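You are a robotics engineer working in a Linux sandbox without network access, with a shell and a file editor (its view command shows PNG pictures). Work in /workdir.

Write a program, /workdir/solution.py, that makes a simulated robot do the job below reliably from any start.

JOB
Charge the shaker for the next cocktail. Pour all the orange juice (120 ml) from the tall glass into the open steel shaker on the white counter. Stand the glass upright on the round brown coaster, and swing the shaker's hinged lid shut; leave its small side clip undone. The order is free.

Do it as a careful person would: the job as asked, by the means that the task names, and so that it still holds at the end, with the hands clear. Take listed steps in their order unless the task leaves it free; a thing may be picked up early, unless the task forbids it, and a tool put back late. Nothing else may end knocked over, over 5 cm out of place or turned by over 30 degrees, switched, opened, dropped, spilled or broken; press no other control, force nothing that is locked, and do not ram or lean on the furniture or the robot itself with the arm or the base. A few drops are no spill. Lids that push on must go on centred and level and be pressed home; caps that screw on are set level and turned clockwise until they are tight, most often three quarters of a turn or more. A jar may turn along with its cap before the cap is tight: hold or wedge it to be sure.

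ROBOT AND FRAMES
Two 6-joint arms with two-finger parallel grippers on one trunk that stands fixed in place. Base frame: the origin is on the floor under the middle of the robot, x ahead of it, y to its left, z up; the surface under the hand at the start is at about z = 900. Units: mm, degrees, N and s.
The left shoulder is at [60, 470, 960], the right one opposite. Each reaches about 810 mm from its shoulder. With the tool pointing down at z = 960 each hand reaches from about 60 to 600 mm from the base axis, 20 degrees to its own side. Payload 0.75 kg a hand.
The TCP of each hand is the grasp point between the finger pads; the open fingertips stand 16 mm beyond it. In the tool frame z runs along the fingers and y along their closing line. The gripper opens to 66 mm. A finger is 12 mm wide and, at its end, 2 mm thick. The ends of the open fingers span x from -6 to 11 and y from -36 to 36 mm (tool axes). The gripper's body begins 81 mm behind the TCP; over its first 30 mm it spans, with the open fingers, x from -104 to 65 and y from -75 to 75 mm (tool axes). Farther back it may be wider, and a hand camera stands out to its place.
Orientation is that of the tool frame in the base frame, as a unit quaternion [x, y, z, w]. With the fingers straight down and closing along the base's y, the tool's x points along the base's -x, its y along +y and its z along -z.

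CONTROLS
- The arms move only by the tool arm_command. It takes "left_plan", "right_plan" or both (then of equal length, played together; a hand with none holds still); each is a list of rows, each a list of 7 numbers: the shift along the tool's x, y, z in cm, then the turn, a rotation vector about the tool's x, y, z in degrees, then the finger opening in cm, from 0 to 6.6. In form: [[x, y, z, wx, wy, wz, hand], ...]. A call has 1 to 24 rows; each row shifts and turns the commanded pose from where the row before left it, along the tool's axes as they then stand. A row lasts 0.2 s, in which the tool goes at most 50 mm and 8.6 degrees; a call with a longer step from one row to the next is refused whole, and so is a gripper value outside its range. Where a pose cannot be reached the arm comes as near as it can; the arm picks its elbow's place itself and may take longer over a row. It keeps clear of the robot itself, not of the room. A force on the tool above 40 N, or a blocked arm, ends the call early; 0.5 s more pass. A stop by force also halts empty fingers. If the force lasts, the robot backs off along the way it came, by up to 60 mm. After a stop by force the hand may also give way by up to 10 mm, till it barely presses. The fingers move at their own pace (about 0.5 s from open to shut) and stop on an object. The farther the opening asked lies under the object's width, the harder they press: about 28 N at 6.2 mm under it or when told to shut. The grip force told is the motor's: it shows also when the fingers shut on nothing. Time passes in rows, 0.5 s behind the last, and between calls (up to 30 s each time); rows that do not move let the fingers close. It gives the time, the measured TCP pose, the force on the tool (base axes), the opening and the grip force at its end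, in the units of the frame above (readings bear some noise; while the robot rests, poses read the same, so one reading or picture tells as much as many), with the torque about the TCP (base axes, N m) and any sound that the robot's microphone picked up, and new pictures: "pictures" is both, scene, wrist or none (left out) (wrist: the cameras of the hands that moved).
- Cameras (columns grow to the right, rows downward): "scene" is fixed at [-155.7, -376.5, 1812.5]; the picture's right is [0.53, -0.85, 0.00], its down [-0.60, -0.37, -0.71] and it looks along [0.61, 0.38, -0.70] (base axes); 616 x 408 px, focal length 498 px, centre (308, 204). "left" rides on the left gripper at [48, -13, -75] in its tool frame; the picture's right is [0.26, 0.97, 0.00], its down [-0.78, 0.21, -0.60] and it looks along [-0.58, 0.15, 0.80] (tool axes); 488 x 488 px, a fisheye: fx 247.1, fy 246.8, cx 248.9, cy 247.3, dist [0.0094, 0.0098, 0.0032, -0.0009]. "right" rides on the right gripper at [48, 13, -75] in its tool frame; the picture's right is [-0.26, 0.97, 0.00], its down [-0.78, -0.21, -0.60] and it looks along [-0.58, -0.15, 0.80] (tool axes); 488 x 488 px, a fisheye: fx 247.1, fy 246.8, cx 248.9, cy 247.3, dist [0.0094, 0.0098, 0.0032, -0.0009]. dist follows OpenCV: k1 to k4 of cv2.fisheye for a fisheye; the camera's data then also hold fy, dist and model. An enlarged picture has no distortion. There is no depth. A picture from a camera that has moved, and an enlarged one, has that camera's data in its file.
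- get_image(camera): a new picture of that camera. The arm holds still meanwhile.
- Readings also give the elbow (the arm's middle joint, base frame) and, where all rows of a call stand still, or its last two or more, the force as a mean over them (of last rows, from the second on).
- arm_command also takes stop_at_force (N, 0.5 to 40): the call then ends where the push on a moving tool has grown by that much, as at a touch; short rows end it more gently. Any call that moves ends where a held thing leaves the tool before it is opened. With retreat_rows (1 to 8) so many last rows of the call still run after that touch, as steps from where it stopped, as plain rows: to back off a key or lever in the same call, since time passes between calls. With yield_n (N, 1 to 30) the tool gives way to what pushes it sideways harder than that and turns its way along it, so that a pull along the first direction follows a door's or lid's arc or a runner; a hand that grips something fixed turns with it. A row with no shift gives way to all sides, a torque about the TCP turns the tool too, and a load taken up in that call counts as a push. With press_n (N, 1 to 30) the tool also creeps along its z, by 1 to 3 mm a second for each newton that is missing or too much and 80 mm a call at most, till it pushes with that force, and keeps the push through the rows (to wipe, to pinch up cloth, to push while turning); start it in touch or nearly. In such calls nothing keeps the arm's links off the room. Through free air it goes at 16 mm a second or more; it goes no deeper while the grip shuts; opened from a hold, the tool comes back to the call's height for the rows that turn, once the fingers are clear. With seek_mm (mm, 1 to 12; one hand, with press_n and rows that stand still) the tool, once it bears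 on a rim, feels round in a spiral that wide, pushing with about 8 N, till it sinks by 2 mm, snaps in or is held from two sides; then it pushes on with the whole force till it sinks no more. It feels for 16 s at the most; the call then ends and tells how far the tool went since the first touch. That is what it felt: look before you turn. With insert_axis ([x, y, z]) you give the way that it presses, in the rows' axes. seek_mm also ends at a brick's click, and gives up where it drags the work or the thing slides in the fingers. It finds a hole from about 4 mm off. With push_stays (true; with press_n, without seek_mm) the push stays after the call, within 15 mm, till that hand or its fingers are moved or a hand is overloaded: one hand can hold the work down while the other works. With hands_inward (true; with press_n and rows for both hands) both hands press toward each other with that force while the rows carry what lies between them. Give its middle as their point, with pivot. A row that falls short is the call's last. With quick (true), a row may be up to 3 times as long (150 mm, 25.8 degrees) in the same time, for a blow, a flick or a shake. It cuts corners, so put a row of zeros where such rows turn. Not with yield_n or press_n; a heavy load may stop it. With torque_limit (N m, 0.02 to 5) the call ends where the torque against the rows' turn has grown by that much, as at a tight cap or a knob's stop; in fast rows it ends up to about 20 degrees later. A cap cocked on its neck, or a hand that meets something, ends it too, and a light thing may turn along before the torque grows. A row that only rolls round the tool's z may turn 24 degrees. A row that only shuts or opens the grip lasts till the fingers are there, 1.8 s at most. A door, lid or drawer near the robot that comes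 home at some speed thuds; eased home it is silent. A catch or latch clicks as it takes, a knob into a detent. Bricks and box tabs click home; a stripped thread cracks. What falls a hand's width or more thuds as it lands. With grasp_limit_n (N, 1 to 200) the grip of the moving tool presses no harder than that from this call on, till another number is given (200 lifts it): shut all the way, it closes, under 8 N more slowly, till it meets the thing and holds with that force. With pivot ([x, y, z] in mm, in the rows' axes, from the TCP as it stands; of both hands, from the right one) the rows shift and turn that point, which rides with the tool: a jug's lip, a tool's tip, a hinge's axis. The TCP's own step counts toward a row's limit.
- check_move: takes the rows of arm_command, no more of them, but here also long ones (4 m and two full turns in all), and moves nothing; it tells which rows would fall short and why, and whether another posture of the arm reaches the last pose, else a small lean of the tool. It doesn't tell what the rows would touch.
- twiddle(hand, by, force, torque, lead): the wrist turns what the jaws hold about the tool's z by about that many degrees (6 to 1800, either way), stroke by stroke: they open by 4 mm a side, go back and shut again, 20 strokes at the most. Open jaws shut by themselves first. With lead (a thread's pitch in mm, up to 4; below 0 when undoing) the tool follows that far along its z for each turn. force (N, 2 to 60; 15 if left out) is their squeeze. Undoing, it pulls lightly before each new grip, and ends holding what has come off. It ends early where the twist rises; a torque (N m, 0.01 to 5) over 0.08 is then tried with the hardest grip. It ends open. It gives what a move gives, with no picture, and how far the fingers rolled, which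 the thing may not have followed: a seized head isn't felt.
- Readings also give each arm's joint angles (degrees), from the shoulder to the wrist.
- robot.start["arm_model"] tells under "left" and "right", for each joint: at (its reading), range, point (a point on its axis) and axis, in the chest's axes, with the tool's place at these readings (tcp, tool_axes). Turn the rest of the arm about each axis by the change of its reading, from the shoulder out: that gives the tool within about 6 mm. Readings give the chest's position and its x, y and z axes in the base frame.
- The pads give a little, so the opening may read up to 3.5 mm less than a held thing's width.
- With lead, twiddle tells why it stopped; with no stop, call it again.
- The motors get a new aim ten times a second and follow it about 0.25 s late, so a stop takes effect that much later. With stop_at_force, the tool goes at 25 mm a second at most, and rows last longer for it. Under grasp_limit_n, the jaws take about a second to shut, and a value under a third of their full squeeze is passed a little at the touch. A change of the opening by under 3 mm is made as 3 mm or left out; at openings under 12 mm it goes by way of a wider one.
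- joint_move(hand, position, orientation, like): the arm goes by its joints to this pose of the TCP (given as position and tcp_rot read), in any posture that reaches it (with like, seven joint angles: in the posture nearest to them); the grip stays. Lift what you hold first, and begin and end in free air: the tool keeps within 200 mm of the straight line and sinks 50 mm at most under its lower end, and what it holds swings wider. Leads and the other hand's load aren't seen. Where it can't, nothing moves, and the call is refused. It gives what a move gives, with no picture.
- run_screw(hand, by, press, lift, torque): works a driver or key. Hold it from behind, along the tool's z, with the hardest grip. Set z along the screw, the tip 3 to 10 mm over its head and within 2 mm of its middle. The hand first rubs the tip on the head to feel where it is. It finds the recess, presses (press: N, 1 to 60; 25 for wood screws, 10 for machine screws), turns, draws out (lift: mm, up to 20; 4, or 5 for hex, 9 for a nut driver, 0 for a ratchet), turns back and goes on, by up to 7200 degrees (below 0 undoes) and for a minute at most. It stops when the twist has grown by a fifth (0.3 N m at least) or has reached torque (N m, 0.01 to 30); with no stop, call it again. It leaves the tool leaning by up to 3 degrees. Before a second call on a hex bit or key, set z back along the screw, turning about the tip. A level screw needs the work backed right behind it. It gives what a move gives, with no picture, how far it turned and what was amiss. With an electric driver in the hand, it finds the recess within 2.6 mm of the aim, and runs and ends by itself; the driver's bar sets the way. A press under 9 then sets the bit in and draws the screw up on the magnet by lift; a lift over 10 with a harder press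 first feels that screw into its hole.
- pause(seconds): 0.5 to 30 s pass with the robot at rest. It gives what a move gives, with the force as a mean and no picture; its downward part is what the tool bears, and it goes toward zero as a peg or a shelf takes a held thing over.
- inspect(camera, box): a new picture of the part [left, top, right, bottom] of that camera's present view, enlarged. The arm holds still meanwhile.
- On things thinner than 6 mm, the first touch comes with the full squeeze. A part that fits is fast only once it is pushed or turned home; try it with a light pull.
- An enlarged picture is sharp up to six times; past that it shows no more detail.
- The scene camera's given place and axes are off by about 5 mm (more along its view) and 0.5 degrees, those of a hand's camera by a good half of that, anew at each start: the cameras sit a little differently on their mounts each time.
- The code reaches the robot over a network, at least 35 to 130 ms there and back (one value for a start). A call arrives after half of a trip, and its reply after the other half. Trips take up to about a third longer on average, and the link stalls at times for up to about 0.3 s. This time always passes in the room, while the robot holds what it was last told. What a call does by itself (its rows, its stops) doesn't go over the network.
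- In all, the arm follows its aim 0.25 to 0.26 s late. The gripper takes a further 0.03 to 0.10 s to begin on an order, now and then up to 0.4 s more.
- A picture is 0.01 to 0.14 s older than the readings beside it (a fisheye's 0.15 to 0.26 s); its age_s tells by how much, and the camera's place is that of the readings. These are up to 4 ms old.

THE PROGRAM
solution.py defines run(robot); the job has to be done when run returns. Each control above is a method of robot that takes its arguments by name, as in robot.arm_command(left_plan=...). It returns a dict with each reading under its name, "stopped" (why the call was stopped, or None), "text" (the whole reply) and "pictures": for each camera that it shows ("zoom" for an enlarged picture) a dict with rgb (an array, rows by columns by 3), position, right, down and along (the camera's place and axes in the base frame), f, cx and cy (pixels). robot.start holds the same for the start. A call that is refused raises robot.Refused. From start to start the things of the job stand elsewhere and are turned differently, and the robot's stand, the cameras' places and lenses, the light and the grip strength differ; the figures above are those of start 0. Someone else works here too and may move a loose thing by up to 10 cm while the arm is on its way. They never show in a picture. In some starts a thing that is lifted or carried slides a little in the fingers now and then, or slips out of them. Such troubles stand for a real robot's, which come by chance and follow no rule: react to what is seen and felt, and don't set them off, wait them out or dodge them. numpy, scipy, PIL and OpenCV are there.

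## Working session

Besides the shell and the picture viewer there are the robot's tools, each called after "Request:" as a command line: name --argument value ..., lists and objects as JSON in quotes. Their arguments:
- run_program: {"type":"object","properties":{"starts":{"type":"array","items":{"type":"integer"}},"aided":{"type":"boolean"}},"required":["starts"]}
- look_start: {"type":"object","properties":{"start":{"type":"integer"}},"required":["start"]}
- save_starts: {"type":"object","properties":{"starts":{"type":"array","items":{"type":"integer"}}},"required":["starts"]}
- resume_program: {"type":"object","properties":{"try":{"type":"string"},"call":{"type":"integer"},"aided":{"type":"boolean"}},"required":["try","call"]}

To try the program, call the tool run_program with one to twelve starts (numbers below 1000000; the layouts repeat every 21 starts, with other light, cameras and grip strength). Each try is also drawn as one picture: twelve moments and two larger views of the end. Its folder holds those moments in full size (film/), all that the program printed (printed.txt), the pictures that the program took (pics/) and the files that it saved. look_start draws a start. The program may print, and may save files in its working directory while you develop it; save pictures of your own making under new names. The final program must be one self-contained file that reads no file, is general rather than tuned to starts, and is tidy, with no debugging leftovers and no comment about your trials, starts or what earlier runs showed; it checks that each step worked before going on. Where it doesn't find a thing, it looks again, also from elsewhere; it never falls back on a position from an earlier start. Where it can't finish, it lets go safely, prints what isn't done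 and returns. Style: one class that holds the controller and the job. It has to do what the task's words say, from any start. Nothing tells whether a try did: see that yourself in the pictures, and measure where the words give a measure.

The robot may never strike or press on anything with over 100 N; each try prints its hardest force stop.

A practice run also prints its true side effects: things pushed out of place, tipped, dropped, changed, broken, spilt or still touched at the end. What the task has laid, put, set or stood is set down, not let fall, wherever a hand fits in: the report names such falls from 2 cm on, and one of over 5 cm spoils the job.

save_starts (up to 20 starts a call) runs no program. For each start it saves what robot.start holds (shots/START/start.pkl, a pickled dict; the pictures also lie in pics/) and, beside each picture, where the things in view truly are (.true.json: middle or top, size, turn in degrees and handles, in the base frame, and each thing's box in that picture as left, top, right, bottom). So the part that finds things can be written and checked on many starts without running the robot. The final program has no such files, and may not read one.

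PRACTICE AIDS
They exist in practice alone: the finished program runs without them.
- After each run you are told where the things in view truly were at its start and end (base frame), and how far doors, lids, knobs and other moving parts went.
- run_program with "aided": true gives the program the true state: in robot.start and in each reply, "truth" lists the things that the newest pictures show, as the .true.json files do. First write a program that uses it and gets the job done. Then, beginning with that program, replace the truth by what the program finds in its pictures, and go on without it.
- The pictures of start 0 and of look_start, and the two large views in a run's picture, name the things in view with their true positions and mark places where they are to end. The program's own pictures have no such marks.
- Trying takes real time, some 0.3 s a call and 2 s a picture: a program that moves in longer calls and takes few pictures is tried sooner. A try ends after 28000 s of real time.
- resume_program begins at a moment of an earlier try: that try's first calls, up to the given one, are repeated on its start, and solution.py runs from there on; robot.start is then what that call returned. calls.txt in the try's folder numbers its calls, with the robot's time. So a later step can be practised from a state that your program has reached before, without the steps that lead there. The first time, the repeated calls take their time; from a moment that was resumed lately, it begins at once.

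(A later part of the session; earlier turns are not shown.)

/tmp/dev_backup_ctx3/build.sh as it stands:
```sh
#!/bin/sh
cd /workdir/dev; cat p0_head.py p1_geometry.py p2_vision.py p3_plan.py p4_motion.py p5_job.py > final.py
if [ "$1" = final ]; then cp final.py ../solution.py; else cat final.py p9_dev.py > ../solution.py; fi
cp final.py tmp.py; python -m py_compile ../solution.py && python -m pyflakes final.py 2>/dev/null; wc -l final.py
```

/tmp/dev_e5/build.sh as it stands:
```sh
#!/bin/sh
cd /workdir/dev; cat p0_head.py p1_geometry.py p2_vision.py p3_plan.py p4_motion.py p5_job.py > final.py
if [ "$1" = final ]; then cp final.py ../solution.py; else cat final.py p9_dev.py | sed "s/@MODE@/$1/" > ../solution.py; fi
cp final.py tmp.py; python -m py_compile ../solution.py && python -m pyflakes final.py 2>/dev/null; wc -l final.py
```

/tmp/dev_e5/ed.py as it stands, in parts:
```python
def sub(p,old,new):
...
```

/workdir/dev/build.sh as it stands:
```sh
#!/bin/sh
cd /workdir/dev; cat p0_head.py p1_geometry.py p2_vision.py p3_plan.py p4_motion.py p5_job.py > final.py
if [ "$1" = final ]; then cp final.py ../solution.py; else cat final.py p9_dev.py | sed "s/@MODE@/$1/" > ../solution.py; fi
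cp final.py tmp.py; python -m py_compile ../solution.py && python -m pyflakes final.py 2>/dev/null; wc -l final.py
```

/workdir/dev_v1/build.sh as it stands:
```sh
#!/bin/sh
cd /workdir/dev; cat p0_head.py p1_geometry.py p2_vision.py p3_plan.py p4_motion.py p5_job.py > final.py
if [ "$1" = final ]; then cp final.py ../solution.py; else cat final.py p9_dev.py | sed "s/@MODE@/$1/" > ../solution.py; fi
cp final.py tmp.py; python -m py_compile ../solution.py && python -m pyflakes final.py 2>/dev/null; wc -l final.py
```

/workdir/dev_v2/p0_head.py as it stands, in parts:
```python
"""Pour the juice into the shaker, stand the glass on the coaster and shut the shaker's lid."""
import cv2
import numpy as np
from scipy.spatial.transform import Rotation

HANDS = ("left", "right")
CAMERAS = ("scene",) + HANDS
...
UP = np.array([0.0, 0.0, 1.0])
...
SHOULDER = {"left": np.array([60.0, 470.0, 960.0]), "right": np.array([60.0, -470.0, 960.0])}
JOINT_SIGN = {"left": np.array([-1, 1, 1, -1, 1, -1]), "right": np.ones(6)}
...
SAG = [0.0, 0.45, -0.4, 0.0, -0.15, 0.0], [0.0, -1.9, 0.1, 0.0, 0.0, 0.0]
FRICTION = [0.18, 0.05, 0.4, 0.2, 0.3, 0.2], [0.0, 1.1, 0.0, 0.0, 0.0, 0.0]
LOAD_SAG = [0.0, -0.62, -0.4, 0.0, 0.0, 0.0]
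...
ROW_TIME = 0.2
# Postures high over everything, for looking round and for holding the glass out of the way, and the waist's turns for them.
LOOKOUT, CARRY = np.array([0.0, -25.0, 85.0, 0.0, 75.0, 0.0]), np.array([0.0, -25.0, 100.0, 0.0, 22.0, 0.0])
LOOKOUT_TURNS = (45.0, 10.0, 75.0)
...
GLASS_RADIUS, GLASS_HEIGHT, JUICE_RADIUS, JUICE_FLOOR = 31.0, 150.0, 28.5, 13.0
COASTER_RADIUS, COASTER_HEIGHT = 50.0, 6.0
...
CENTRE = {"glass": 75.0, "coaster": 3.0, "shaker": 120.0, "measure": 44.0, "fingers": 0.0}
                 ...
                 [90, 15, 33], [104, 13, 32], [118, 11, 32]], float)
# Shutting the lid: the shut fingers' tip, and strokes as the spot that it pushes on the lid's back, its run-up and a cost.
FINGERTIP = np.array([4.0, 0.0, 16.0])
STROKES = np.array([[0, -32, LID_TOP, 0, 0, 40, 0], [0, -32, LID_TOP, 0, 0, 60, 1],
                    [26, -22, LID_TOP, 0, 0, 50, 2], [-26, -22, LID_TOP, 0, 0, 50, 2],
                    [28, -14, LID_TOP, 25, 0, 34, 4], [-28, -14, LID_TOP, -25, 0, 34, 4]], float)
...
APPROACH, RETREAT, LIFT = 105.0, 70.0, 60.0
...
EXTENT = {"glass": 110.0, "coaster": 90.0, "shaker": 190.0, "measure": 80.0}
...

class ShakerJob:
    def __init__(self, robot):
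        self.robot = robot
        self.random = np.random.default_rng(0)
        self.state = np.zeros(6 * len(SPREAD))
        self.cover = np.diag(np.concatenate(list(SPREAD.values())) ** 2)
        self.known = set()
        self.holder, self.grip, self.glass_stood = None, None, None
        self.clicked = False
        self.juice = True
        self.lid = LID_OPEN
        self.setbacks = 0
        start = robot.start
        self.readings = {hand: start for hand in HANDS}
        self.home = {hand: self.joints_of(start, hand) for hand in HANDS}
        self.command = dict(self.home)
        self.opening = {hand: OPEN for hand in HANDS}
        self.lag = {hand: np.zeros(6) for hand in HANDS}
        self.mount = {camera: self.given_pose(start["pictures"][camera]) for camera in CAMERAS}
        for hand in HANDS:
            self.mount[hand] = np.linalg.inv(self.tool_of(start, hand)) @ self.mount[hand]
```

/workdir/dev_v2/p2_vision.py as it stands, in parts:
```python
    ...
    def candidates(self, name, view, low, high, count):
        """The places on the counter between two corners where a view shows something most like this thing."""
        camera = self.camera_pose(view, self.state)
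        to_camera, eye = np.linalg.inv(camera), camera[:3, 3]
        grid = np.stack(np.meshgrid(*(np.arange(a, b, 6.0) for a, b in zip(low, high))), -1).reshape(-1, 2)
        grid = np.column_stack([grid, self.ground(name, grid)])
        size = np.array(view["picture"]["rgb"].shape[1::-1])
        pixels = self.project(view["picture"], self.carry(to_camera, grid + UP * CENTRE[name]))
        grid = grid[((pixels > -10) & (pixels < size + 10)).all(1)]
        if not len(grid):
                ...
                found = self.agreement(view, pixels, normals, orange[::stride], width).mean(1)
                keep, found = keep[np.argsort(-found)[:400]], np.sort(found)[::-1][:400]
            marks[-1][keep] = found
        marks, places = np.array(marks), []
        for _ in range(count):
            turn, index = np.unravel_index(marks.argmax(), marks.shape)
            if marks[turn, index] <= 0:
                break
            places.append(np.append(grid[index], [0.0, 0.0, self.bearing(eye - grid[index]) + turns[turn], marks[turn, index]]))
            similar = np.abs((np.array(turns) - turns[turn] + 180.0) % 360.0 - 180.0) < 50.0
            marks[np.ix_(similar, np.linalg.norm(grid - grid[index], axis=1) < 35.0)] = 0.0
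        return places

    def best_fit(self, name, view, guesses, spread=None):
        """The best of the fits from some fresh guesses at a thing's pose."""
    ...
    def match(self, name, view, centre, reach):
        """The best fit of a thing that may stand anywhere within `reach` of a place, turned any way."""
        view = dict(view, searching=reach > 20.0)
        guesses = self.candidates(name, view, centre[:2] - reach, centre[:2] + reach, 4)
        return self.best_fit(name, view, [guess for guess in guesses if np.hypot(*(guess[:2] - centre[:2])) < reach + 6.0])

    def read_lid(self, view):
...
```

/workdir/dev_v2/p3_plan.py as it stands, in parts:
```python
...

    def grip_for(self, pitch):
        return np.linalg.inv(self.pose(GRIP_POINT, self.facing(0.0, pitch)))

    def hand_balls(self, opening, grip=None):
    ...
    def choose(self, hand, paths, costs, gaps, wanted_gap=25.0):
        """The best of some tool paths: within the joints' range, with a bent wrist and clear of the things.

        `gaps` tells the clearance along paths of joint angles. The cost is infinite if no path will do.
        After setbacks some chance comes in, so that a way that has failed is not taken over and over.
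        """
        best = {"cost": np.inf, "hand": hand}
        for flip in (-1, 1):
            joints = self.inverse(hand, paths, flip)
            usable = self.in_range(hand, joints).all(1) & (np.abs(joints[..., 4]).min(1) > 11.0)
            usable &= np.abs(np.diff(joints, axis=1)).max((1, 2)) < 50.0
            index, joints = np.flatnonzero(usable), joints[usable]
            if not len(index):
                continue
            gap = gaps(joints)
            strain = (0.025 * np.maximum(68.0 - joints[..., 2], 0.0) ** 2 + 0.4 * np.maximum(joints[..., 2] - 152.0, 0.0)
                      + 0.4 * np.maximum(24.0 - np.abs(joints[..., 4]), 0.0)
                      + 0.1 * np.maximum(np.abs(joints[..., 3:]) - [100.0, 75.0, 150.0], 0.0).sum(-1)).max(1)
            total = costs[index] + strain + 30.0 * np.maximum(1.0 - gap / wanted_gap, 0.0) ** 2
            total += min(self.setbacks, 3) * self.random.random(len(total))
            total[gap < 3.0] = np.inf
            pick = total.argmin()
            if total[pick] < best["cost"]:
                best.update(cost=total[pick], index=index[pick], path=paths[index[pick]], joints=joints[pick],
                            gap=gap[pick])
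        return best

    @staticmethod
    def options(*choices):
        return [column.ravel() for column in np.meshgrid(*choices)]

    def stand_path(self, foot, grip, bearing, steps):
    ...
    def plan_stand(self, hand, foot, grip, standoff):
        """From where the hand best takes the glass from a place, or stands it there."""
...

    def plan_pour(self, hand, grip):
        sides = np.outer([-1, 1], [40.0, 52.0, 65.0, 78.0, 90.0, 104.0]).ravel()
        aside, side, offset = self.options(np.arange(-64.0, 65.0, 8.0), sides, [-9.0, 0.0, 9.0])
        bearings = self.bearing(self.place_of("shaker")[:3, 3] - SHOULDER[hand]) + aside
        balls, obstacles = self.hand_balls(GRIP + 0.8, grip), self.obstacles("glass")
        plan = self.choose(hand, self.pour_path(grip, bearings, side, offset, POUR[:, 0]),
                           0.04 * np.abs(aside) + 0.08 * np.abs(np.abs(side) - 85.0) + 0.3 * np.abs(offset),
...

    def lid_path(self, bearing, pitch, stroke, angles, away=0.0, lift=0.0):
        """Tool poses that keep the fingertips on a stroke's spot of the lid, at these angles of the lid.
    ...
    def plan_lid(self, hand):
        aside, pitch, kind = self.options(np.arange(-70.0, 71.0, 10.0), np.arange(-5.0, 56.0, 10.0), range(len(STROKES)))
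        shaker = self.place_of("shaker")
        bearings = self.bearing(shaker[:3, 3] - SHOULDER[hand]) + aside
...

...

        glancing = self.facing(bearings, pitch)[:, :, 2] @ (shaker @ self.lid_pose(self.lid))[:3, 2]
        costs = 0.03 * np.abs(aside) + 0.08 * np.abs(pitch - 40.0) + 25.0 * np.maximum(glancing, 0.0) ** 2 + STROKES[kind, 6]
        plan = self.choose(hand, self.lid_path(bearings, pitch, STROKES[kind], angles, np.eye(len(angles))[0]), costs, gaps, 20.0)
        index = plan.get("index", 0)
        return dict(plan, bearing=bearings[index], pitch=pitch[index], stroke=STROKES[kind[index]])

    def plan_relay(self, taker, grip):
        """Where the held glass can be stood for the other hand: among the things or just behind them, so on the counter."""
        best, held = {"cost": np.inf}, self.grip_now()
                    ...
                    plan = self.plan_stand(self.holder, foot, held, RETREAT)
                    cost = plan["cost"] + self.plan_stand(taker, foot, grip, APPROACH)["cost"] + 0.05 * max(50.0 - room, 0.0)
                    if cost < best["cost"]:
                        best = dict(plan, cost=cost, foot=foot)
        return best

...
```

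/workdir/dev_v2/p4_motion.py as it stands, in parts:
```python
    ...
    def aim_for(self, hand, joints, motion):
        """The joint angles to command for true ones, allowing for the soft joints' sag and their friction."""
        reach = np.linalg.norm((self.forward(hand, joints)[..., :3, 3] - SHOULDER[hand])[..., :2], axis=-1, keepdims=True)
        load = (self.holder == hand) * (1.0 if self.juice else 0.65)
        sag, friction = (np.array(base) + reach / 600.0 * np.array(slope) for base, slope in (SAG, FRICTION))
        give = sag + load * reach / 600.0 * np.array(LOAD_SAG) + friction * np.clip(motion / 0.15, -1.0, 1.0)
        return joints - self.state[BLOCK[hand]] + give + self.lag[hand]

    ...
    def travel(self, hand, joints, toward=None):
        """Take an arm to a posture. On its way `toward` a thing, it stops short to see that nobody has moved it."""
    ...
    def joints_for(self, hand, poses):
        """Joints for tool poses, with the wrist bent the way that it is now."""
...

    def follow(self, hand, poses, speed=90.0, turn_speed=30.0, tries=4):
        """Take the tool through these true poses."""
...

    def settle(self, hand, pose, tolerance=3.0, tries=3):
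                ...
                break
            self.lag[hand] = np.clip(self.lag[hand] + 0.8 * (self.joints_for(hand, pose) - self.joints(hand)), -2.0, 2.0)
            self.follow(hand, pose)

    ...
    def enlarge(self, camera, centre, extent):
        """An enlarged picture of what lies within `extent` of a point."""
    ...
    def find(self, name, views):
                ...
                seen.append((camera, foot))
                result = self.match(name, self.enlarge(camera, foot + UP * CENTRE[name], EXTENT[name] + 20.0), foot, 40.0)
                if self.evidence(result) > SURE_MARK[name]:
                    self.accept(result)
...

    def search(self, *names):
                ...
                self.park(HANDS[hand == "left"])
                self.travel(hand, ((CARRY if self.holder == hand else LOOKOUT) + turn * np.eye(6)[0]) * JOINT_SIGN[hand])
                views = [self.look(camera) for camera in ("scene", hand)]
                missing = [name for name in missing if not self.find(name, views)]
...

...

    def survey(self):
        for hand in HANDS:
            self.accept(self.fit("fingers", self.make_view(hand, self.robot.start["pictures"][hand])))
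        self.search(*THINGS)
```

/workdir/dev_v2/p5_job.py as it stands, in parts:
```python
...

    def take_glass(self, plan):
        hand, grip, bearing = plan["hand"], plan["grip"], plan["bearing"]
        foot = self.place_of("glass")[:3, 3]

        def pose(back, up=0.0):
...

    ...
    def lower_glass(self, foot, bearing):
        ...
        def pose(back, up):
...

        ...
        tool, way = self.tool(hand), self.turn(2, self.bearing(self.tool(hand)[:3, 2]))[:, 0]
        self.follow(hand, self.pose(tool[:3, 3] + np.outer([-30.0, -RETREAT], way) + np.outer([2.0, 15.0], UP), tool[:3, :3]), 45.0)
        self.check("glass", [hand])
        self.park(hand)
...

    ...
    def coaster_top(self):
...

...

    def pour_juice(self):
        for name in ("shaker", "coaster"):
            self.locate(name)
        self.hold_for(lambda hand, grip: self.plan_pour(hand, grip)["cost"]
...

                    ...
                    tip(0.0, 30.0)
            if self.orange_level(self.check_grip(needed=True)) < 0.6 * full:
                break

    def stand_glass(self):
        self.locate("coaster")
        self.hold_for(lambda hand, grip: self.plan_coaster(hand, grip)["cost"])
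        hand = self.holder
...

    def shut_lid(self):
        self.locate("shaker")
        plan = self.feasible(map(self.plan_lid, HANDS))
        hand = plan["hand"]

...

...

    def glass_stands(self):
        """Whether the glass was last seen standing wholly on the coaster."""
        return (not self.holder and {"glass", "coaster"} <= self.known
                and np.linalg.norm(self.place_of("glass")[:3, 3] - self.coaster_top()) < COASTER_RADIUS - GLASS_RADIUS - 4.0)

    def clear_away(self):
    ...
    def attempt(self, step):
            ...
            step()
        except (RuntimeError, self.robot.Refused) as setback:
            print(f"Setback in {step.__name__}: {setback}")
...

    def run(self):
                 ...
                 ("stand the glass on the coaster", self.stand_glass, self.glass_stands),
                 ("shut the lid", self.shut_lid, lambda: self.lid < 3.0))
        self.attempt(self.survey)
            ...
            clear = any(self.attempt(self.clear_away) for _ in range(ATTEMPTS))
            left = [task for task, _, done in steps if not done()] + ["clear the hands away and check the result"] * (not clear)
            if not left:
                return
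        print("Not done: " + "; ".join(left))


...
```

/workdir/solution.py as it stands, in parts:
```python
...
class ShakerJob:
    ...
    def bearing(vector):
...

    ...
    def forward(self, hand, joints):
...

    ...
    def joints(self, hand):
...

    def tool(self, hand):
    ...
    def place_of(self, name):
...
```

View /tmp/end.png

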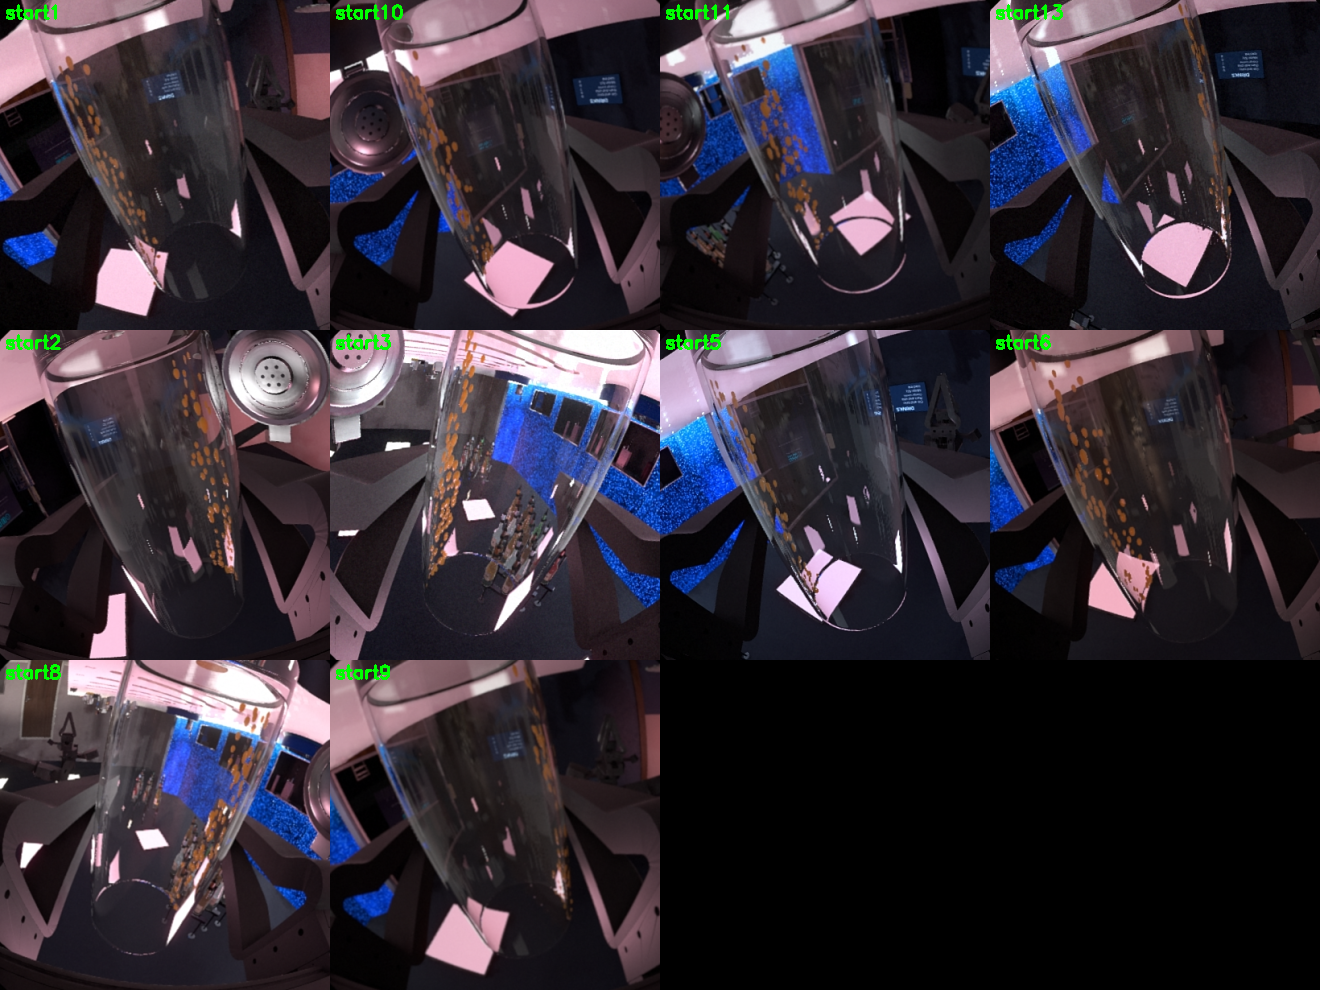

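```bash
cd /workdir/dev; cat > e8.py <<'E'
from ed import *
sub('p0_head.py','''# Postures high over everything, for looking round and for holding the glass out of the way, and the waist's turns for them.
''','''# Postures high over everything, with an empty hand and with the glass, and the waist's turns for looking round.
''')
sub('p0_head.py','''# Shutting the lid: the shut fingers' tip, and strokes as the spot that it pushes on the lid's back, its run-up and a cost.
''','''# Shutting the lid: the shut fingers' tip, and strokes as a spot on the lid's back, the run-up to it and a cost.
''')
sub('p2_vision.py','''            places.append(np.append(grid[index], [0.0, 0.0, self.bearing(eye - grid[index]) + turns[turn], marks[turn, index]]))
''','''            yaw = self.bearing(eye - grid[index]) + turns[turn]
            places.append(np.append(grid[index], [0.0, 0.0, yaw, marks[turn, index]]))
''')
sub('p2_vision.py','''        """The places on the counter between two corners where a view shows something most like this thing."""''',
'''        """Poses on the counter, between two corners, where a view shows something like this thing; with marks."""''')
sub('p2_vision.py','''        return self.best_fit(name, view, [guess for guess in guesses if np.hypot(*(guess[:2] - centre[:2])) < reach + 6.0])
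''','''        near = [guess for guess in guesses if np.hypot(*(guess[:2] - centre[:2])) < reach + 6.0]
        return self.best_fit(name, view, near)
''')
sub('p3_plan.py','''            strain = (0.025 * np.maximum(68.0 - joints[..., 2], 0.0) ** 2 + 0.4 * np.maximum(joints[..., 2] - 152.0, 0.0)
''','''            strain = (0.025 * np.maximum(68.0 - joints[..., 2], 0.0) ** 2
                      + 0.4 * np.maximum(joints[..., 2] - 152.0, 0.0)
''')
sub('p3_plan.py','''        aside, pitch, kind = self.options(np.arange(-70.0, 71.0, 10.0), np.arange(-5.0, 56.0, 10.0), range(len(STROKES)))
''','''        """How a hand best pushes the lid shut from behind."""
        aside, pitch, kind = self.options(np.arange(-70.0, 71.0, 10.0), np.arange(-5.0, 56.0, 10.0),
                                          range(len(STROKES)))
''')
sub('p3_plan.py','''        costs = 0.03 * np.abs(aside) + 0.08 * np.abs(pitch - 40.0) + 25.0 * np.maximum(glancing, 0.0) ** 2 + STROKES[kind, 6]
        plan = self.choose(hand, self.lid_path(bearings, pitch, STROKES[kind], angles, np.eye(len(angles))[0]), costs, gaps, 20.0)
''','''        costs = 0.03 * np.abs(aside) + 0.08 * np.abs(pitch - 40.0) + 25.0 * np.maximum(glancing, 0.0) ** 2
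        paths = self.lid_path(bearings, pitch, STROKES[kind], angles, np.eye(len(angles))[0])
        plan = self.choose(hand, paths, costs + STROKES[kind, 6], gaps, 20.0)
''')
sub('p3_plan.py','''        """Where the held glass can be stood for the other hand: among the things or just behind them, so on the counter."""''',
'''        """Where to stand the held glass for a hand: among the things or just behind them, and so on the counter."""''')
sub('p3_plan.py','''                    cost = plan["cost"] + self.plan_stand(taker, foot, grip, APPROACH)["cost"] + 0.05 * max(50.0 - room, 0.0)
''','''                    cost = plan["cost"] + self.plan_stand(taker, foot, grip, APPROACH)["cost"]
                    cost += 0.05 * max(50.0 - room, 0.0)
''')
sub('p3_plan.py','''    def plan_pour(self, hand, grip):
''','''    def plan_pour(self, hand, grip):
        """From where a hand best pours, clear of the open lid and the clip."""
''')
sub('p3_plan.py','''    def grip_for(self, pitch):
''','''    def grip_for(self, pitch):
        """The glass's pose in the tool frame when the fingers take it pitched down by so much."""
''')
sub('p3_plan.py','''    def options(*choices):
''','''    def options(*choices):
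        """All combinations of some choices, as columns."""
''')
sub('p4_motion.py','''        reach = np.linalg.norm((self.forward(hand, joints)[..., :3, 3] - SHOULDER[hand])[..., :2], axis=-1, keepdims=True)
        load = (self.holder == hand) * (1.0 if self.juice else 0.65)
        sag, friction = (np.array(base) + reach / 600.0 * np.array(slope) for base, slope in (SAG, FRICTION))
        give = sag + load * reach / 600.0 * np.array(LOAD_SAG) + friction * np.clip(motion / 0.15, -1.0, 1.0)
''','''        outward = self.forward(hand, joints)[..., :2, 3] - SHOULDER[hand][:2]
        reach = np.linalg.norm(outward, axis=-1, keepdims=True) / 600.0
        load = (self.holder == hand) * (1.0 if self.juice else 0.65)
        sag, friction = (np.array(base) + reach * np.array(slope) for base, slope in (SAG, FRICTION))
        give = sag + load * reach * np.array(LOAD_SAG) + friction * np.clip(motion / 0.15, -1.0, 1.0)
''')
sub('p4_motion.py','''            self.lag[hand] = np.clip(self.lag[hand] + 0.8 * (self.joints_for(hand, pose) - self.joints(hand)), -2.0, 2.0)
''','''            missing = self.joints_for(hand, pose) - self.joints(hand)
            self.lag[hand] = np.clip(self.lag[hand] + 0.8 * missing, -2.0, 2.0)
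''')
sub('p4_motion.py','''                result = self.match(name, self.enlarge(camera, foot + UP * CENTRE[name], EXTENT[name] + 20.0), foot, 40.0)
''','''                view = self.enlarge(camera, foot + UP * CENTRE[name], EXTENT[name] + 20.0)
                result = self.match(name, view, foot, 40.0)
''')
sub('p4_motion.py','''                self.travel(hand, ((CARRY if self.holder == hand else LOOKOUT) + turn * np.eye(6)[0]) * JOINT_SIGN[hand])
''','''                posture = CARRY if self.holder == hand else LOOKOUT
                self.travel(hand, (posture + turn * np.eye(6)[0]) * JOINT_SIGN[hand])
''')
sub('p4_motion.py','''    def survey(self):
''','''    def survey(self):
        """Learn how the hand cameras sit from the fingers in their pictures, then find the things."""
''')
sub('p5_job.py','''        self.follow(hand, self.pose(tool[:3, 3] + np.outer([-30.0, -RETREAT], way) + np.outer([2.0, 15.0], UP), tool[:3, :3]), 45.0)
''','''        places = tool[:3, 3] + np.outer([-30.0, -RETREAT], way) + np.outer([2.0, 15.0], UP)
        self.follow(hand, self.pose(places, tool[:3, :3]), 45.0)
''')
sub('p5_job.py','''        return (not self.holder and {"glass", "coaster"} <= self.known
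                and np.linalg.norm(self.place_of("glass")[:3, 3] - self.coaster_top()) < COASTER_RADIUS - GLASS_RADIUS - 4.0)
''','''        off = np.linalg.norm(self.place_of("glass")[:3, 3] - self.coaster_top())
        return not self.holder and {"glass", "coaster"} <= self.known and off < COASTER_RADIUS - GLASS_RADIUS - 4.0

    def lid_is_shut(self):
        return self.lid < (8.0 if self.clicked else 3.0)
''')
sub('p5_job.py','''self.shut_lid, lambda: self.lid < 3.0))''','''self.shut_lid, self.lid_is_shut))''')
sub('p5_job.py','''            left = [task for task, _, done in steps if not done()] + ["clear the hands away and check the result"] * (not clear)
''','''            left = [task for task, _, done in steps if not done()]
            if not clear:
                left.append("clear the hands away and check the result")
''')
sub('p5_job.py','''< 0.6 * full:
                break
''','''< 0.6 * full:
                return
        print("Some juice may be left in the glass.")
''')
sub('p5_job.py','''        except (RuntimeError, self.robot.Refused) as setback:''','''        except (RuntimeError, ValueError, self.robot.Refused) as setback:''')
sub('p5_job.py','''    def take_glass(self, plan):
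''','''    def take_glass(self, plan):
        """Go in round the glass step by step, centred by the hand's camera, then grip it and lift it."""
''')
sub('p5_job.py','''    def pour_juice(self):
''','''    def pour_juice(self):
        """Tip the glass about its lip over the shaker, let it drain and see that it is empty."""
''')
sub('p5_job.py','''    def stand_glass(self):
''','''    def stand_glass(self):
        """Carry the glass to the coaster and set it down there."""
''')
sub('p5_job.py','''    def shut_lid(self):
''','''    def shut_lid(self):
        """Swing the lid down with the shut fingers' tips, and press on it till it clicks."""
''')
sub('p0_head.py','''"""Pour the juice into the shaker, stand the glass on the coaster and shut the shaker's lid."""
''','''"""Pour the juice into the shaker, stand the glass on the coaster and shut the shaker's lid.

The things' outlines are fitted to the pictures. Each fit updates one joint estimate of the things' poses and of the
errors of the arms and cameras. Moves are planned on that estimate in joint angles and sent as rows of small steps.
"""
''')
sub('p0_head.py','''class ShakerJob:
''','''class ShakerJob:
    """The controller and the job."""

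''')
E
PYTHONPATH=. python e8.py && ./build.sh final; awk 'length>120 {print FILENAME": "FNR": "length}' p[0-5]*.py; python - <<'E'
import re
s=open('/workdir/solution.py').read()
for n in re.findall(r'def (\w+)',s)+re.findall(r'\b([A-Z][A-Z_]+)\b',s):
    if len(re.findall(r'\b'+n+r'\b',s))<2: print('once:',n)
E
python -m pyflakes ../solution.py; sed -n '/# -* the job/,$p' ../solution.py
```

```text
1358 final.py
once: __init__
    # ---------------------------------------------------------------- the job

    def coaster_top(self):
        return self.place_of("coaster")[:3, 3] + UP * COASTER_HEIGHT

    def plan_coaster(self, hand, grip):
        return self.plan_stand(hand, self.coaster_top(), grip, RETREAT)

    def pour_juice(self):
        """Tip the glass about its lip over the shaker, let it drain and see that it is empty."""
        for name in ("shaker", "coaster"):
            self.locate(name)
        self.hold_for(lambda hand, grip: self.plan_pour(hand, grip)["cost"]
                      + min(self.plan_coaster(hand, grip)["cost"], RELAY_COST))
        hand = self.holder
        self.locate("shaker")
        plan = self.feasible([self.plan_pour(hand, self.grip_now())])

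        def tip(goal, turn_speed):
            tilt = self.tilt(self.place_of("glass"))
            tilts = np.linspace(tilt, goal, int(abs(goal - tilt) / 5.0) + 2)[1:]
            poses = self.pour_path(self.grip_now(), plan["bearing"], plan["side"], plan["offset"], tilts)
            self.follow(hand, poses, 60.0, turn_speed)
            self.settle(hand, poses[-1], 5.0, 2)

        self.park(HANDS[hand == "left"])
        self.travel(hand, plan["joints"][0], "shaker")
        self.watch("shaker", needed=True)
        full = self.orange_level(self.check_grip(needed=True))
        if not self.grip_is_sound():
            raise RuntimeError("the glass has slid in the fingers")
        self.sight_glass()
        for _ in range(2):
            try:
                tip(20.0, 25.0)
                tip(42.0, 25.0)
                self.watch("shaker")
                for goal, turn_speed in ((56.0, 20.0), (78.0, 8.0), (96.0, 7.0), (POUR[-1, 0], 12.0)):
                    tip(goal, turn_speed)
                self.hold_still(hand, 15)
                self.juice = False
            finally:
                if self.holder:
                    tip(0.0, 30.0)
            if self.orange_level(self.check_grip(needed=True)) < 0.6 * full:
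                return
        print("Some juice may be left in the glass.")

    def stand_glass(self):
        """Carry the glass to the coaster and set it down there."""
        self.locate("coaster")
        self.hold_for(lambda hand, grip: self.plan_coaster(hand, grip)["cost"])
        hand = self.holder
        plan = self.feasible([self.plan_coaster(hand, self.grip_now())])
        self.park(HANDS[hand == "left"])
        self.travel(hand, plan["joints"][-1])
        self.watch("coaster")
        self.lower_glass(self.coaster_top(), plan["bearing"])
        self.locate("coaster")

    def shut_lid(self):
        """Swing the lid down with the shut fingers' tips, and press on it till it clicks."""
        self.locate("shaker")
        plan = self.feasible(map(self.plan_lid, HANDS))
        hand = plan["hand"]

        def path(angles, away=0.0, lift=0.0):
            return self.lid_path(plan["bearing"], plan["pitch"], plan["stroke"], np.array(angles, float), away, lift)

        self.park(HANDS[hand == "left"])
        self.set_fingers(hand, SHUT)
        self.travel(hand, plan["joints"][0], "shaker")
        self.watch("shaker", needed=True)
        self.settle(hand, path([self.lid], 1.0)[0])
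        self.check("shaker", [hand])
        self.clicked = False
        self.follow(hand, path([self.lid], 0.3), 40.0)
        self.follow(hand, path(np.linspace(self.lid, min(self.lid, 15.0), 10)), 45.0)
        self.settle(hand, path([15.0])[0], 5.0, 1)
        for depth in range(0, 24, 4):
            if not self.clicked:
                self.follow(hand, path([0.0], lift=6.0 - depth), 20.0, tries=1)
        self.lid = 0.0
        self.follow(hand, path([0.0], lift=45.0), 60.0)
        self.park(hand)
        self.set_fingers(hand, OPEN)
        self.locate("shaker")

    def glass_stands(self):
        """Whether the glass was last seen standing wholly on the coaster."""
        off = np.linalg.norm(self.place_of("glass")[:3, 3] - self.coaster_top())
        return not self.holder and {"glass", "coaster"} <= self.known and off < COASTER_RADIUS - GLASS_RADIUS - 4.0

    def lid_is_shut(self):
        return self.lid < (8.0 if self.clicked else 3.0)

    def clear_away(self):
        """Set a held glass down, take the hands out of the way and look at how things stand."""
        if self.holder:
            self.put_down(self.holder, self.grip_now())
        for hand in HANDS:
            self.park(hand)
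        for name in ("glass", "coaster", "shaker"):
            self.locate(name)

    def attempt(self, step):
        """Try a step, and tell whether it came to its end."""
        try:
            step()
        except (RuntimeError, ValueError, self.robot.Refused) as setback:
            print(f"Setback in {step.__name__}: {setback}")
            self.setbacks += 1
            for hand in HANDS:
                self.doubt(hand, 3.0 * DRIFT)
            return False
        return True

    def run(self):
        steps = (("pour the juice into the shaker", self.pour_juice, lambda: not self.juice),
                 ("stand the glass on the coaster", self.stand_glass, self.glass_stands),
                 ("shut the lid", self.shut_lid, self.lid_is_shut))
        self.attempt(self.survey)
        for _ in range(2):
            for _, step, done in steps:
                for _ in range(ATTEMPTS):
                    if not done():
                        self.attempt(step)
                if self.juice:
                    break
            clear = any(self.attempt(self.clear_away) for _ in range(ATTEMPTS))
            left = [task for task, _, done in steps if not done()]
            if not clear:
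                left.append("clear the hands away and check the result")
            if not left:
                return
        print("Not done: " + "; ".join(left))


def run(robot):
    ShakerJob(robot).run()
python3.13: No module named pyflakes
```

```bash
cd /workdir; rm -rf dev_v3; mkdir dev_v3; cp dev/p*.py dev_v3/; python - <<'E'
import ast
t=ast.parse(open('/workdir/solution.py').read())
for f in ast.walk(t):
    if isinstance(f,ast.FunctionDef):
        st={n.id for n in ast.walk(f) if isinstance(n,ast.Name) and isinstance(n.ctx,ast.Store)}|{a.arg for a in f.args.args}
        ld={n.id for n in ast.walk(f) if isinstance(n,ast.Name) and isinstance(n.ctx,ast.Load)}
        u=st-ld-{'_','self'}
        if u: print(f.name,u)
print([s%21 for s in [63021,86353,109685,133017,156349,179681,203013,226345,249677,273009,296341,319673]])
E
grep -n "open(\|pickle\|truth\|import" solution.py
```

```text
[0, 1, 2, 3, 4, 5, 6, 7, 8, 9, 10, 11]
6:import cv2
7:import numpy as np
8:from scipy.spatial.transform import Rotation
```

Request:
run_program --starts '[63021,86353,109685,133017,156349,179681,203013,226345,249677,273009,296341,319673]'

```text
start 63021: the program ran to its end; ended at 128 s after 94 calls; force stops 0; side effects: none; picture: runs/028_start63021/film.png
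truly, at the start (base frame, mm): tall glass middle [460.0, -163.0, 975.0], turned -169.0 degrees; left steel shaker middle [501.0, 2.0, 982.0], turned 12.0 degrees; coaster middle [452.0, -294.0, 903.0], turned -42.0 degrees; left steel shaker lid middle [489.0, 58.0, 1115.0], turned to 95.0 degrees (shut 0.0, open 105.0); spirit measure middle [450.0, 168.0, 944.0], turned -90.0 degrees
truly, at the end (base frame, mm): tall glass middle [451.0, -295.0, 981.0], turned 154.0 degrees; left steel shaker middle [501.0, 2.0, 982.0], turned 12.0 degrees; coaster middle [453.0, -294.0, 903.0], turned -42.0 degrees; left steel shaker lid middle [502.0, -3.0, 1058.0], turned to -0.0 degrees (shut 0.0, open 105.0); spirit measure middle [450.0, 168.0, 944.0], turned -90.0 degrees
truly, parts that move: left steel shaker lid turns from 0 (shut) to 105 (open) degrees: 95 at the start, -0 to 95 on the way, -0 at the end; left steel shaker clip turns from 0 (shut) to 50 (open) degrees: 50 at the start, 50 to 50 on the way, 50 at the end

start 86353: the program ran to its end; ended at 172 s after 126 calls; force stops 0; side effects: none; picture: runs/028_start86353/film.png
truly, at the start (base frame, mm): tall glass middle [375.0, 77.0, 975.0], turned 72.0 degrees; left steel shaker middle [501.0, 122.0, 982.0], turned -164.0 degrees; coaster middle [558.0, -136.0, 903.0], turned -168.0 degrees; left steel shaker lid middle [516.0, 67.0, 1115.0], turned to 95.0 degrees (shut 0.0, open 105.0); spirit measure middle [450.0, 400.0, 944.0], turned -90.0 degrees; left steel shaker clip middle [438.0, 171.0, 1039.0], turned to 50.0 degrees (shut 0.0, open 50.0)
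truly, at the end (base frame, mm): tall glass middle [560.0, -138.0, 981.0], turned 45.0 degrees; left steel shaker middle [501.0, 122.0, 982.0], turned -164.0 degrees; coaster middle [559.0, -136.0, 903.0], turned -168.0 degrees; left steel shaker lid middle [499.0, 127.0, 1058.0], turned to -0.0 degrees (shut 0.0, open 105.0); left steel shaker clip middle [438.0, 171.0, 1039.0], turned to 50.0 degrees (shut 0.0, open 50.0)
truly, parts that move: left steel shaker lid turns from 0 (shut) to 105 (open) degrees: 95 at the start, -0 to 95 on the way, -0 at the end; left steel shaker clip turns from 0 (shut) to 50 (open) degrees: 50 at the start, 50 to 50 on the way, 50 at the end
Setback in pour_juice: the glass slid in the fingers

start 109685: the program ran to its end; ended at 131 s after 91 calls; force stops 0; side effects: none; picture: runs/028_start109685/film.png
truly, at the start (base frame, mm): tall glass middle [383.0, -288.0, 975.0], turned 50.0 degrees; left steel shaker middle [349.0, 24.0, 982.0], turned 46.0 degrees; coaster middle [559.0, -337.0, 903.0], turned -58.0 degrees; left steel shaker lid middle [309.0, 64.0, 1115.0], turned to 95.0 degrees (shut 0.0, open 105.0); spirit measure middle [450.0, 236.0, 944.0], turned -90.0 degrees
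truly, at the end (base frame, mm): tall glass middle [560.0, -335.0, 981.0], turned 6.0 degrees; left steel shaker middle [349.0, 24.0, 982.0], turned 45.0 degrees; coaster middle [560.0, -337.0, 903.0], turned -58.0 degrees; left steel shaker lid middle [353.0, 20.0, 1058.0], turned to -0.0 degrees (shut 0.0, open 105.0); spirit measure middle [450.0, 236.0, 944.0], turned -90.0 degrees
truly, parts that move: left steel shaker lid turns from 0 (shut) to 105 (open) degrees: 95 at the start, -0 to 95 on the way, -0 at the end; left steel shaker clip turns from 0 (shut) to 50 (open) degrees: 50 at the start, 50 to 50 on the way, 50 at the end

start 133017: the program ran to its end; ended at 213 s after 144 calls; force stops 0; side effects: none; picture: runs/028_start133017/film.png
truly, at the start (base frame, mm): tall glass middle [357.0, -114.0, 975.0], turned 1.0 degrees; left steel shaker middle [516.0, 50.0, 982.0], turned 145.0 degrees; coaster middle [581.0, -225.0, 903.0], turned 54.0 degrees; left steel shaker lid middle [483.0, 5.0, 1115.0], turned to 95.0 degrees (shut 0.0, open 105.0); spirit measure middle [404.0, 200.0, 944.0], turned -90.0 degrees; left steel shaker clip middle [515.0, 130.0, 1039.0], turned to 50.0 degrees (shut 0.0, open 50.0)
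truly, at the end (base frame, mm): tall glass middle [582.0, -226.0, 981.0], turned -13.0 degrees; left steel shaker middle [516.0, 50.0, 982.0], turned 145.0 degrees; coaster middle [581.0, -225.0, 903.0], turned 54.0 degrees; left steel shaker lid middle [519.0, 55.0, 1058.0], turned to -0.0 degrees (shut 0.0, open 105.0); spirit measure middle [404.0, 200.0, 944.0], turned -90.0 degrees; left steel shaker clip middle [515.0, 130.0, 1039.0], turned to 50.0 degrees (shut 0.0, open 50.0)
truly, parts that move: left steel shaker lid turns from 0 (shut) to 105 (open) degrees: 95 at the start, -0 to 95 on the way, -0 at the end; left steel shaker clip turns from 0 (shut) to 50 (open) degrees: 50 at the start, 50 to 50 on the way, 50 at the end

start 156349: the program ran to its end; ended at 184 s after 128 calls; force stops 0; side effects: none; picture: runs/028_start156349/film.png
truly, at the start (base frame, mm): tall glass middle [474.0, -72.0, 975.0], turned -108.0 degrees; left steel shaker middle [598.0, 224.0, 982.0], turned -93.0 degrees; coaster middle [613.0, -137.0, 903.0], turned -170.0 degrees; left steel shaker lid middle [654.0, 221.0, 1115.0], turned to 95.0 degrees (shut 0.0, open 105.0); spirit measure middle [500.0, 347.0, 944.0], turned -90.0 degrees; left steel shaker clip middle [531.0, 181.0, 1039.0], turned to 50.0 degrees (shut 0.0, open 50.0)
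truly, at the end (base frame, mm): tall glass middle [614.0, -138.0, 981.0], turned -131.0 degrees; left steel shaker middle [600.0, 222.0, 982.0], turned -96.0 degrees; coaster middle [614.0, -137.0, 903.0], turned -170.0 degrees; left steel shaker lid middle [594.0, 222.0, 1058.0], turned to -0.0 degrees (shut 0.0, open 105.0); spirit measure middle [500.0, 347.0, 944.0], turned -90.0 degrees; left steel shaker clip middle [531.0, 183.0, 1039.0], turned to 50.0 degrees (shut 0.0, open 50.0)
truly, parts that move: left steel shaker lid turns from 0 (shut) to 105 (open) degrees: 95 at the start, -0 to 95 on the way, -0 at the end; left steel shaker clip turns from 0 (shut) to 50 (open) degrees: 50 at the start, 50 to 50 on the way, 50 at the end

start 179681: the program ran to its end; ended at 183 s after 129 calls; force stops 0; side effects: none; picture: runs/028_start179681/film.png
truly, at the start (base frame, mm): tall glass middle [513.0, -53.0, 975.0], turned 66.0 degrees; left steel shaker middle [380.0, 123.0, 982.0], turned 176.0 degrees; coaster middle [579.0, -179.0, 903.0], turned 18.0 degrees; left steel shaker lid middle [376.0, 67.0, 1115.0], turned to 95.0 degrees (shut 0.0, open 105.0); spirit measure middle [450.0, 393.0, 944.0], turned -90.0 degrees; left steel shaker clip middle [338.0, 191.0, 1039.0], turned to 50.0 degrees (shut 0.0, open 50.0)
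truly, at the end (base frame, mm): tall glass middle [580.0, -176.0, 981.0], turned 52.0 degrees; left steel shaker middle [380.0, 123.0, 982.0], turned 176.0 degrees; coaster middle [579.0, -179.0, 903.0], turned 18.0 degrees; left steel shaker lid middle [380.0, 129.0, 1058.0], turned to -0.0 degrees (shut 0.0, open 105.0); spirit measure middle [450.0, 393.0, 944.0], turned -90.0 degrees; left steel shaker clip middle [338.0, 191.0, 1039.0], turned to 50.0 degrees (shut 0.0, open 50.0)
truly, parts that move: left steel shaker lid turns from 0 (shut) to 105 (open) degrees: 95 at the start, -0 to 95 on the way, -0 at the end; left steel shaker clip turns from 0 (shut) to 50 (open) degrees: 50 at the start, 50 to 50 on the way, 50 at the end
Setback in pour_juice: the glass slid in the fingers

start 203013: the program ran to its end; ended at 169 s after 126 calls; force stops 0; side effects: none; picture: runs/028_start203013/film.png
truly, at the start (base frame, mm): tall glass middle [362.0, -203.0, 975.0], turned -108.0 degrees; left steel shaker middle [431.0, -78.0, 982.0], turned -163.0 degrees; coaster middle [504.0, -375.0, 903.0], turned 16.0 degrees; left steel shaker lid middle [447.0, -132.0, 1115.0], turned to 95.0 degrees (shut 0.0, open 105.0); spirit measure middle [331.0, 200.0, 944.0], turned -90.0 degrees
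truly, at the end (base frame, mm): tall glass middle [505.0, -375.0, 981.0], turned -104.0 degrees; left steel shaker middle [431.0, -78.0, 982.0], turned -163.0 degrees; coaster middle [504.0, -375.0, 903.0], turned 15.0 degrees; left steel shaker lid middle [429.0, -73.0, 1058.0], turned to -0.0 degrees (shut 0.0, open 105.0); spirit measure middle [331.0, 200.0, 944.0], turned -90.0 degrees
truly, parts that move: left steel shaker lid turns from 0 (shut) to 105 (open) degrees: 95 at the start, -0 to 95 on the way, -0 at the end; left steel shaker clip turns from 0 (shut) to 50 (open) degrees: 50 at the start, 50 to 50 on the way, 50 at the end
Setback in pour_juice: the glass slid in the fingers

start 226345: the program ran to its end; ended at 135 s after 91 calls; force stops 0; side effects: none; picture: runs/028_start226345/film.png
truly, at the start (base frame, mm): tall glass middle [427.0, -235.0, 975.0], turned -11.0 degrees; left steel shaker middle [443.0, 17.0, 982.0], turned 142.0 degrees; coaster middle [468.0, -416.0, 903.0], turned -176.0 degrees; left steel shaker lid middle [408.0, -28.0, 1115.0], turned to 95.0 degrees (shut 0.0, open 105.0); left steel shaker clip middle [446.0, 96.0, 1039.0], turned to 50.0 degrees (shut 0.0, open 50.0); spirit measure middle [500.0, 164.0, 944.0], turned -90.0 degrees
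truly, at the end (base frame, mm): tall glass middle [468.0, -418.0, 981.0], turned 11.0 degrees; left steel shaker middle [443.0, 17.0, 982.0], turned 142.0 degrees; coaster middle [469.0, -416.0, 903.0], turned -176.0 degrees; left steel shaker lid middle [446.0, 21.0, 1058.0], turned to -0.0 degrees (shut 0.0, open 105.0); left steel shaker clip middle [446.0, 96.0, 1039.0], turned to 50.0 degrees (shut 0.0, open 50.0); spirit measure middle [500.0, 164.0, 944.0], turned -90.0 degrees
truly, parts that move: left steel shaker lid turns from 0 (shut) to 105 (open) degrees: 95 at the start, -0 to 95 on the way, -0 at the end; left steel shaker clip turns from 0 (shut) to 50 (open) degrees: 50 at the start, 50 to 50 on the way, 50 at the end

start 249677: the program ran to its end; ended at 188 s after 129 calls; force stops 0; side effects: none; picture: runs/028_start249677/film.png
truly, at the start (base frame, mm): tall glass middle [317.0, -151.0, 975.0], turned 26.0 degrees; left steel shaker middle [431.0, 165.0, 982.0], turned -81.0 degrees; coaster middle [630.0, -286.0, 903.0], turned -1.0 degrees; left steel shaker lid middle [486.0, 174.0, 1115.0], turned to 95.0 degrees (shut 0.0, open 105.0); spirit measure middle [450.0, 282.0, 944.0], turned -90.0 degrees; left steel shaker clip middle [374.0, 109.0, 1039.0], turned to 50.0 degrees (shut 0.0, open 50.0)
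truly, at the end (base frame, mm): tall glass middle [634.0, -285.0, 981.0], turned 7.0 degrees; left steel shaker middle [431.0, 165.0, 982.0], turned -81.0 degrees; coaster middle [630.0, -286.0, 903.0], turned -1.0 degrees; left steel shaker lid middle [425.0, 164.0, 1058.0], turned to -0.0 degrees (shut 0.0, open 105.0); spirit measure middle [450.0, 282.0, 944.0], turned -90.0 degrees; left steel shaker clip middle [374.0, 109.0, 1039.0], turned to 50.0 degrees (shut 0.0, open 50.0)
truly, parts that move: left steel shaker lid turns from 0 (shut) to 105 (open) degrees: 95 at the start, -0 to 95 on the way, -0 at the end; left steel shaker clip turns from 0 (shut) to 50 (open) degrees: 50 at the start, 50 to 50 on the way, 50 at the end

start 273009: the program ran to its end; ended at 131 s after 88 calls; force stops 0; side effects: none; picture: runs/028_start273009/film.png
truly, at the start (base frame, mm): tall glass middle [401.0, -250.0, 975.0], turned 148.0 degrees; left steel shaker middle [329.0, 92.0, 982.0], turned 84.0 degrees; coaster middle [635.0, -231.0, 903.0], turned 162.0 degrees; left steel shaker lid middle [273.0, 98.0, 1115.0], turned to 95.0 degrees (shut 0.0, open 105.0); left steel shaker clip middle [399.0, 131.0, 1039.0], turned to 50.0 degrees (shut 0.0, open 50.0); spirit measure middle [450.0, 201.0, 944.0], turned -90.0 degrees
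truly, at the end (base frame, mm): tall glass middle [631.0, -230.0, 981.0], turned 167.0 degrees; left steel shaker middle [329.0, 92.0, 982.0], turned 84.0 degrees; coaster middle [636.0, -231.0, 903.0], turned 162.0 degrees; left steel shaker lid middle [335.0, 91.0, 1058.0], turned to -0.0 degrees (shut 0.0, open 105.0); left steel shaker clip middle [399.0, 131.0, 1039.0], turned to 50.0 degrees (shut 0.0, open 50.0); spirit measure middle [450.0, 201.0, 944.0], turned -90.0 degrees
truly, parts that move: left steel shaker lid turns from 0 (shut) to 105 (open) degrees: 95 at the start, -0 to 95 on the way, -0 at the end; left steel shaker clip turns from 0 (shut) to 50 (open) degrees: 50 at the start, 50 to 50 on the way, 50 at the end

start 296341: the program ran to its end; ended at 134 s after 87 calls; force stops 0; side effects: none; picture: runs/028_start296341/film.png
truly, at the start (base frame, mm): tall glass middle [587.0, -73.0, 975.0], turned -159.0 degrees; left steel shaker middle [532.0, 97.0, 982.0], turned -76.0 degrees; coaster middle [421.0, -149.0, 903.0], turned -98.0 degrees; left steel shaker lid middle [587.0, 111.0, 1115.0], turned to 95.0 degrees (shut 0.0, open 105.0); spirit measure middle [450.0, 325.0, 944.0], turned -90.0 degrees
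truly, at the end (base frame, mm): tall glass middle [410.0, -153.0, 981.0], turned -167.0 degrees; left steel shaker middle [532.0, 97.0, 982.0], turned -76.0 degrees; coaster middle [421.0, -148.0, 903.0], turned -97.0 degrees; left steel shaker lid middle [527.0, 96.0, 1058.0], turned to -0.0 degrees (shut 0.0, open 105.0); spirit measure middle [450.0, 325.0, 944.0], turned -90.0 degrees
truly, parts that move: left steel shaker lid turns from 0 (shut) to 105 (open) degrees: 95 at the start, -0 to 95 on the way, -0 at the end; left steel shaker clip turns from 0 (shut) to 50 (open) degrees: 50 at the start, 50 to 50 on the way, 50 at the end

start 319673: the program ran to its end; ended at 130 s after 87 calls; force stops 0; side effects: none; picture: runs/028_start319673/film.png
truly, at the start (base frame, mm): tall glass middle [560.0, -107.0, 975.0], turned 35.0 degrees; left steel shaker middle [354.0, 50.0, 982.0], turned -132.0 degrees; coaster middle [502.0, -296.0, 903.0], turned -56.0 degrees; left steel shaker lid middle [396.0, 13.0, 1115.0], turned to 95.0 degrees (shut 0.0, open 105.0); spirit measure middle [450.0, 240.0, 944.0], turned -90.0 degrees; left steel shaker clip middle [275.0, 59.0, 1039.0], turned to 50.0 degrees (shut 0.0, open 50.0)
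truly, at the end (base frame, mm): tall glass middle [501.0, -295.0, 981.0], turned 20.0 degrees; left steel shaker middle [354.0, 50.0, 982.0], turned -132.0 degrees; coaster middle [502.0, -296.0, 903.0], turned -56.0 degrees; left steel shaker lid middle [350.0, 54.0, 1058.0], turned to -0.0 degrees (shut 0.0, open 105.0); spirit measure middle [450.0, 240.0, 944.0], turned -90.0 degrees; left steel shaker clip middle [275.0, 59.0, 1039.0], turned to 50.0 degrees (shut 0.0, open 50.0)
truly, parts that move: left steel shaker lid turns from 0 (shut) to 105 (open) degrees: 95 at the start, -0 to 95 on the way, -0 at the end; left steel shaker clip turns from 0 (shut) to 50 (open) degrees: 50 at the start, 50 to 50 on the way, 50 at the end
```

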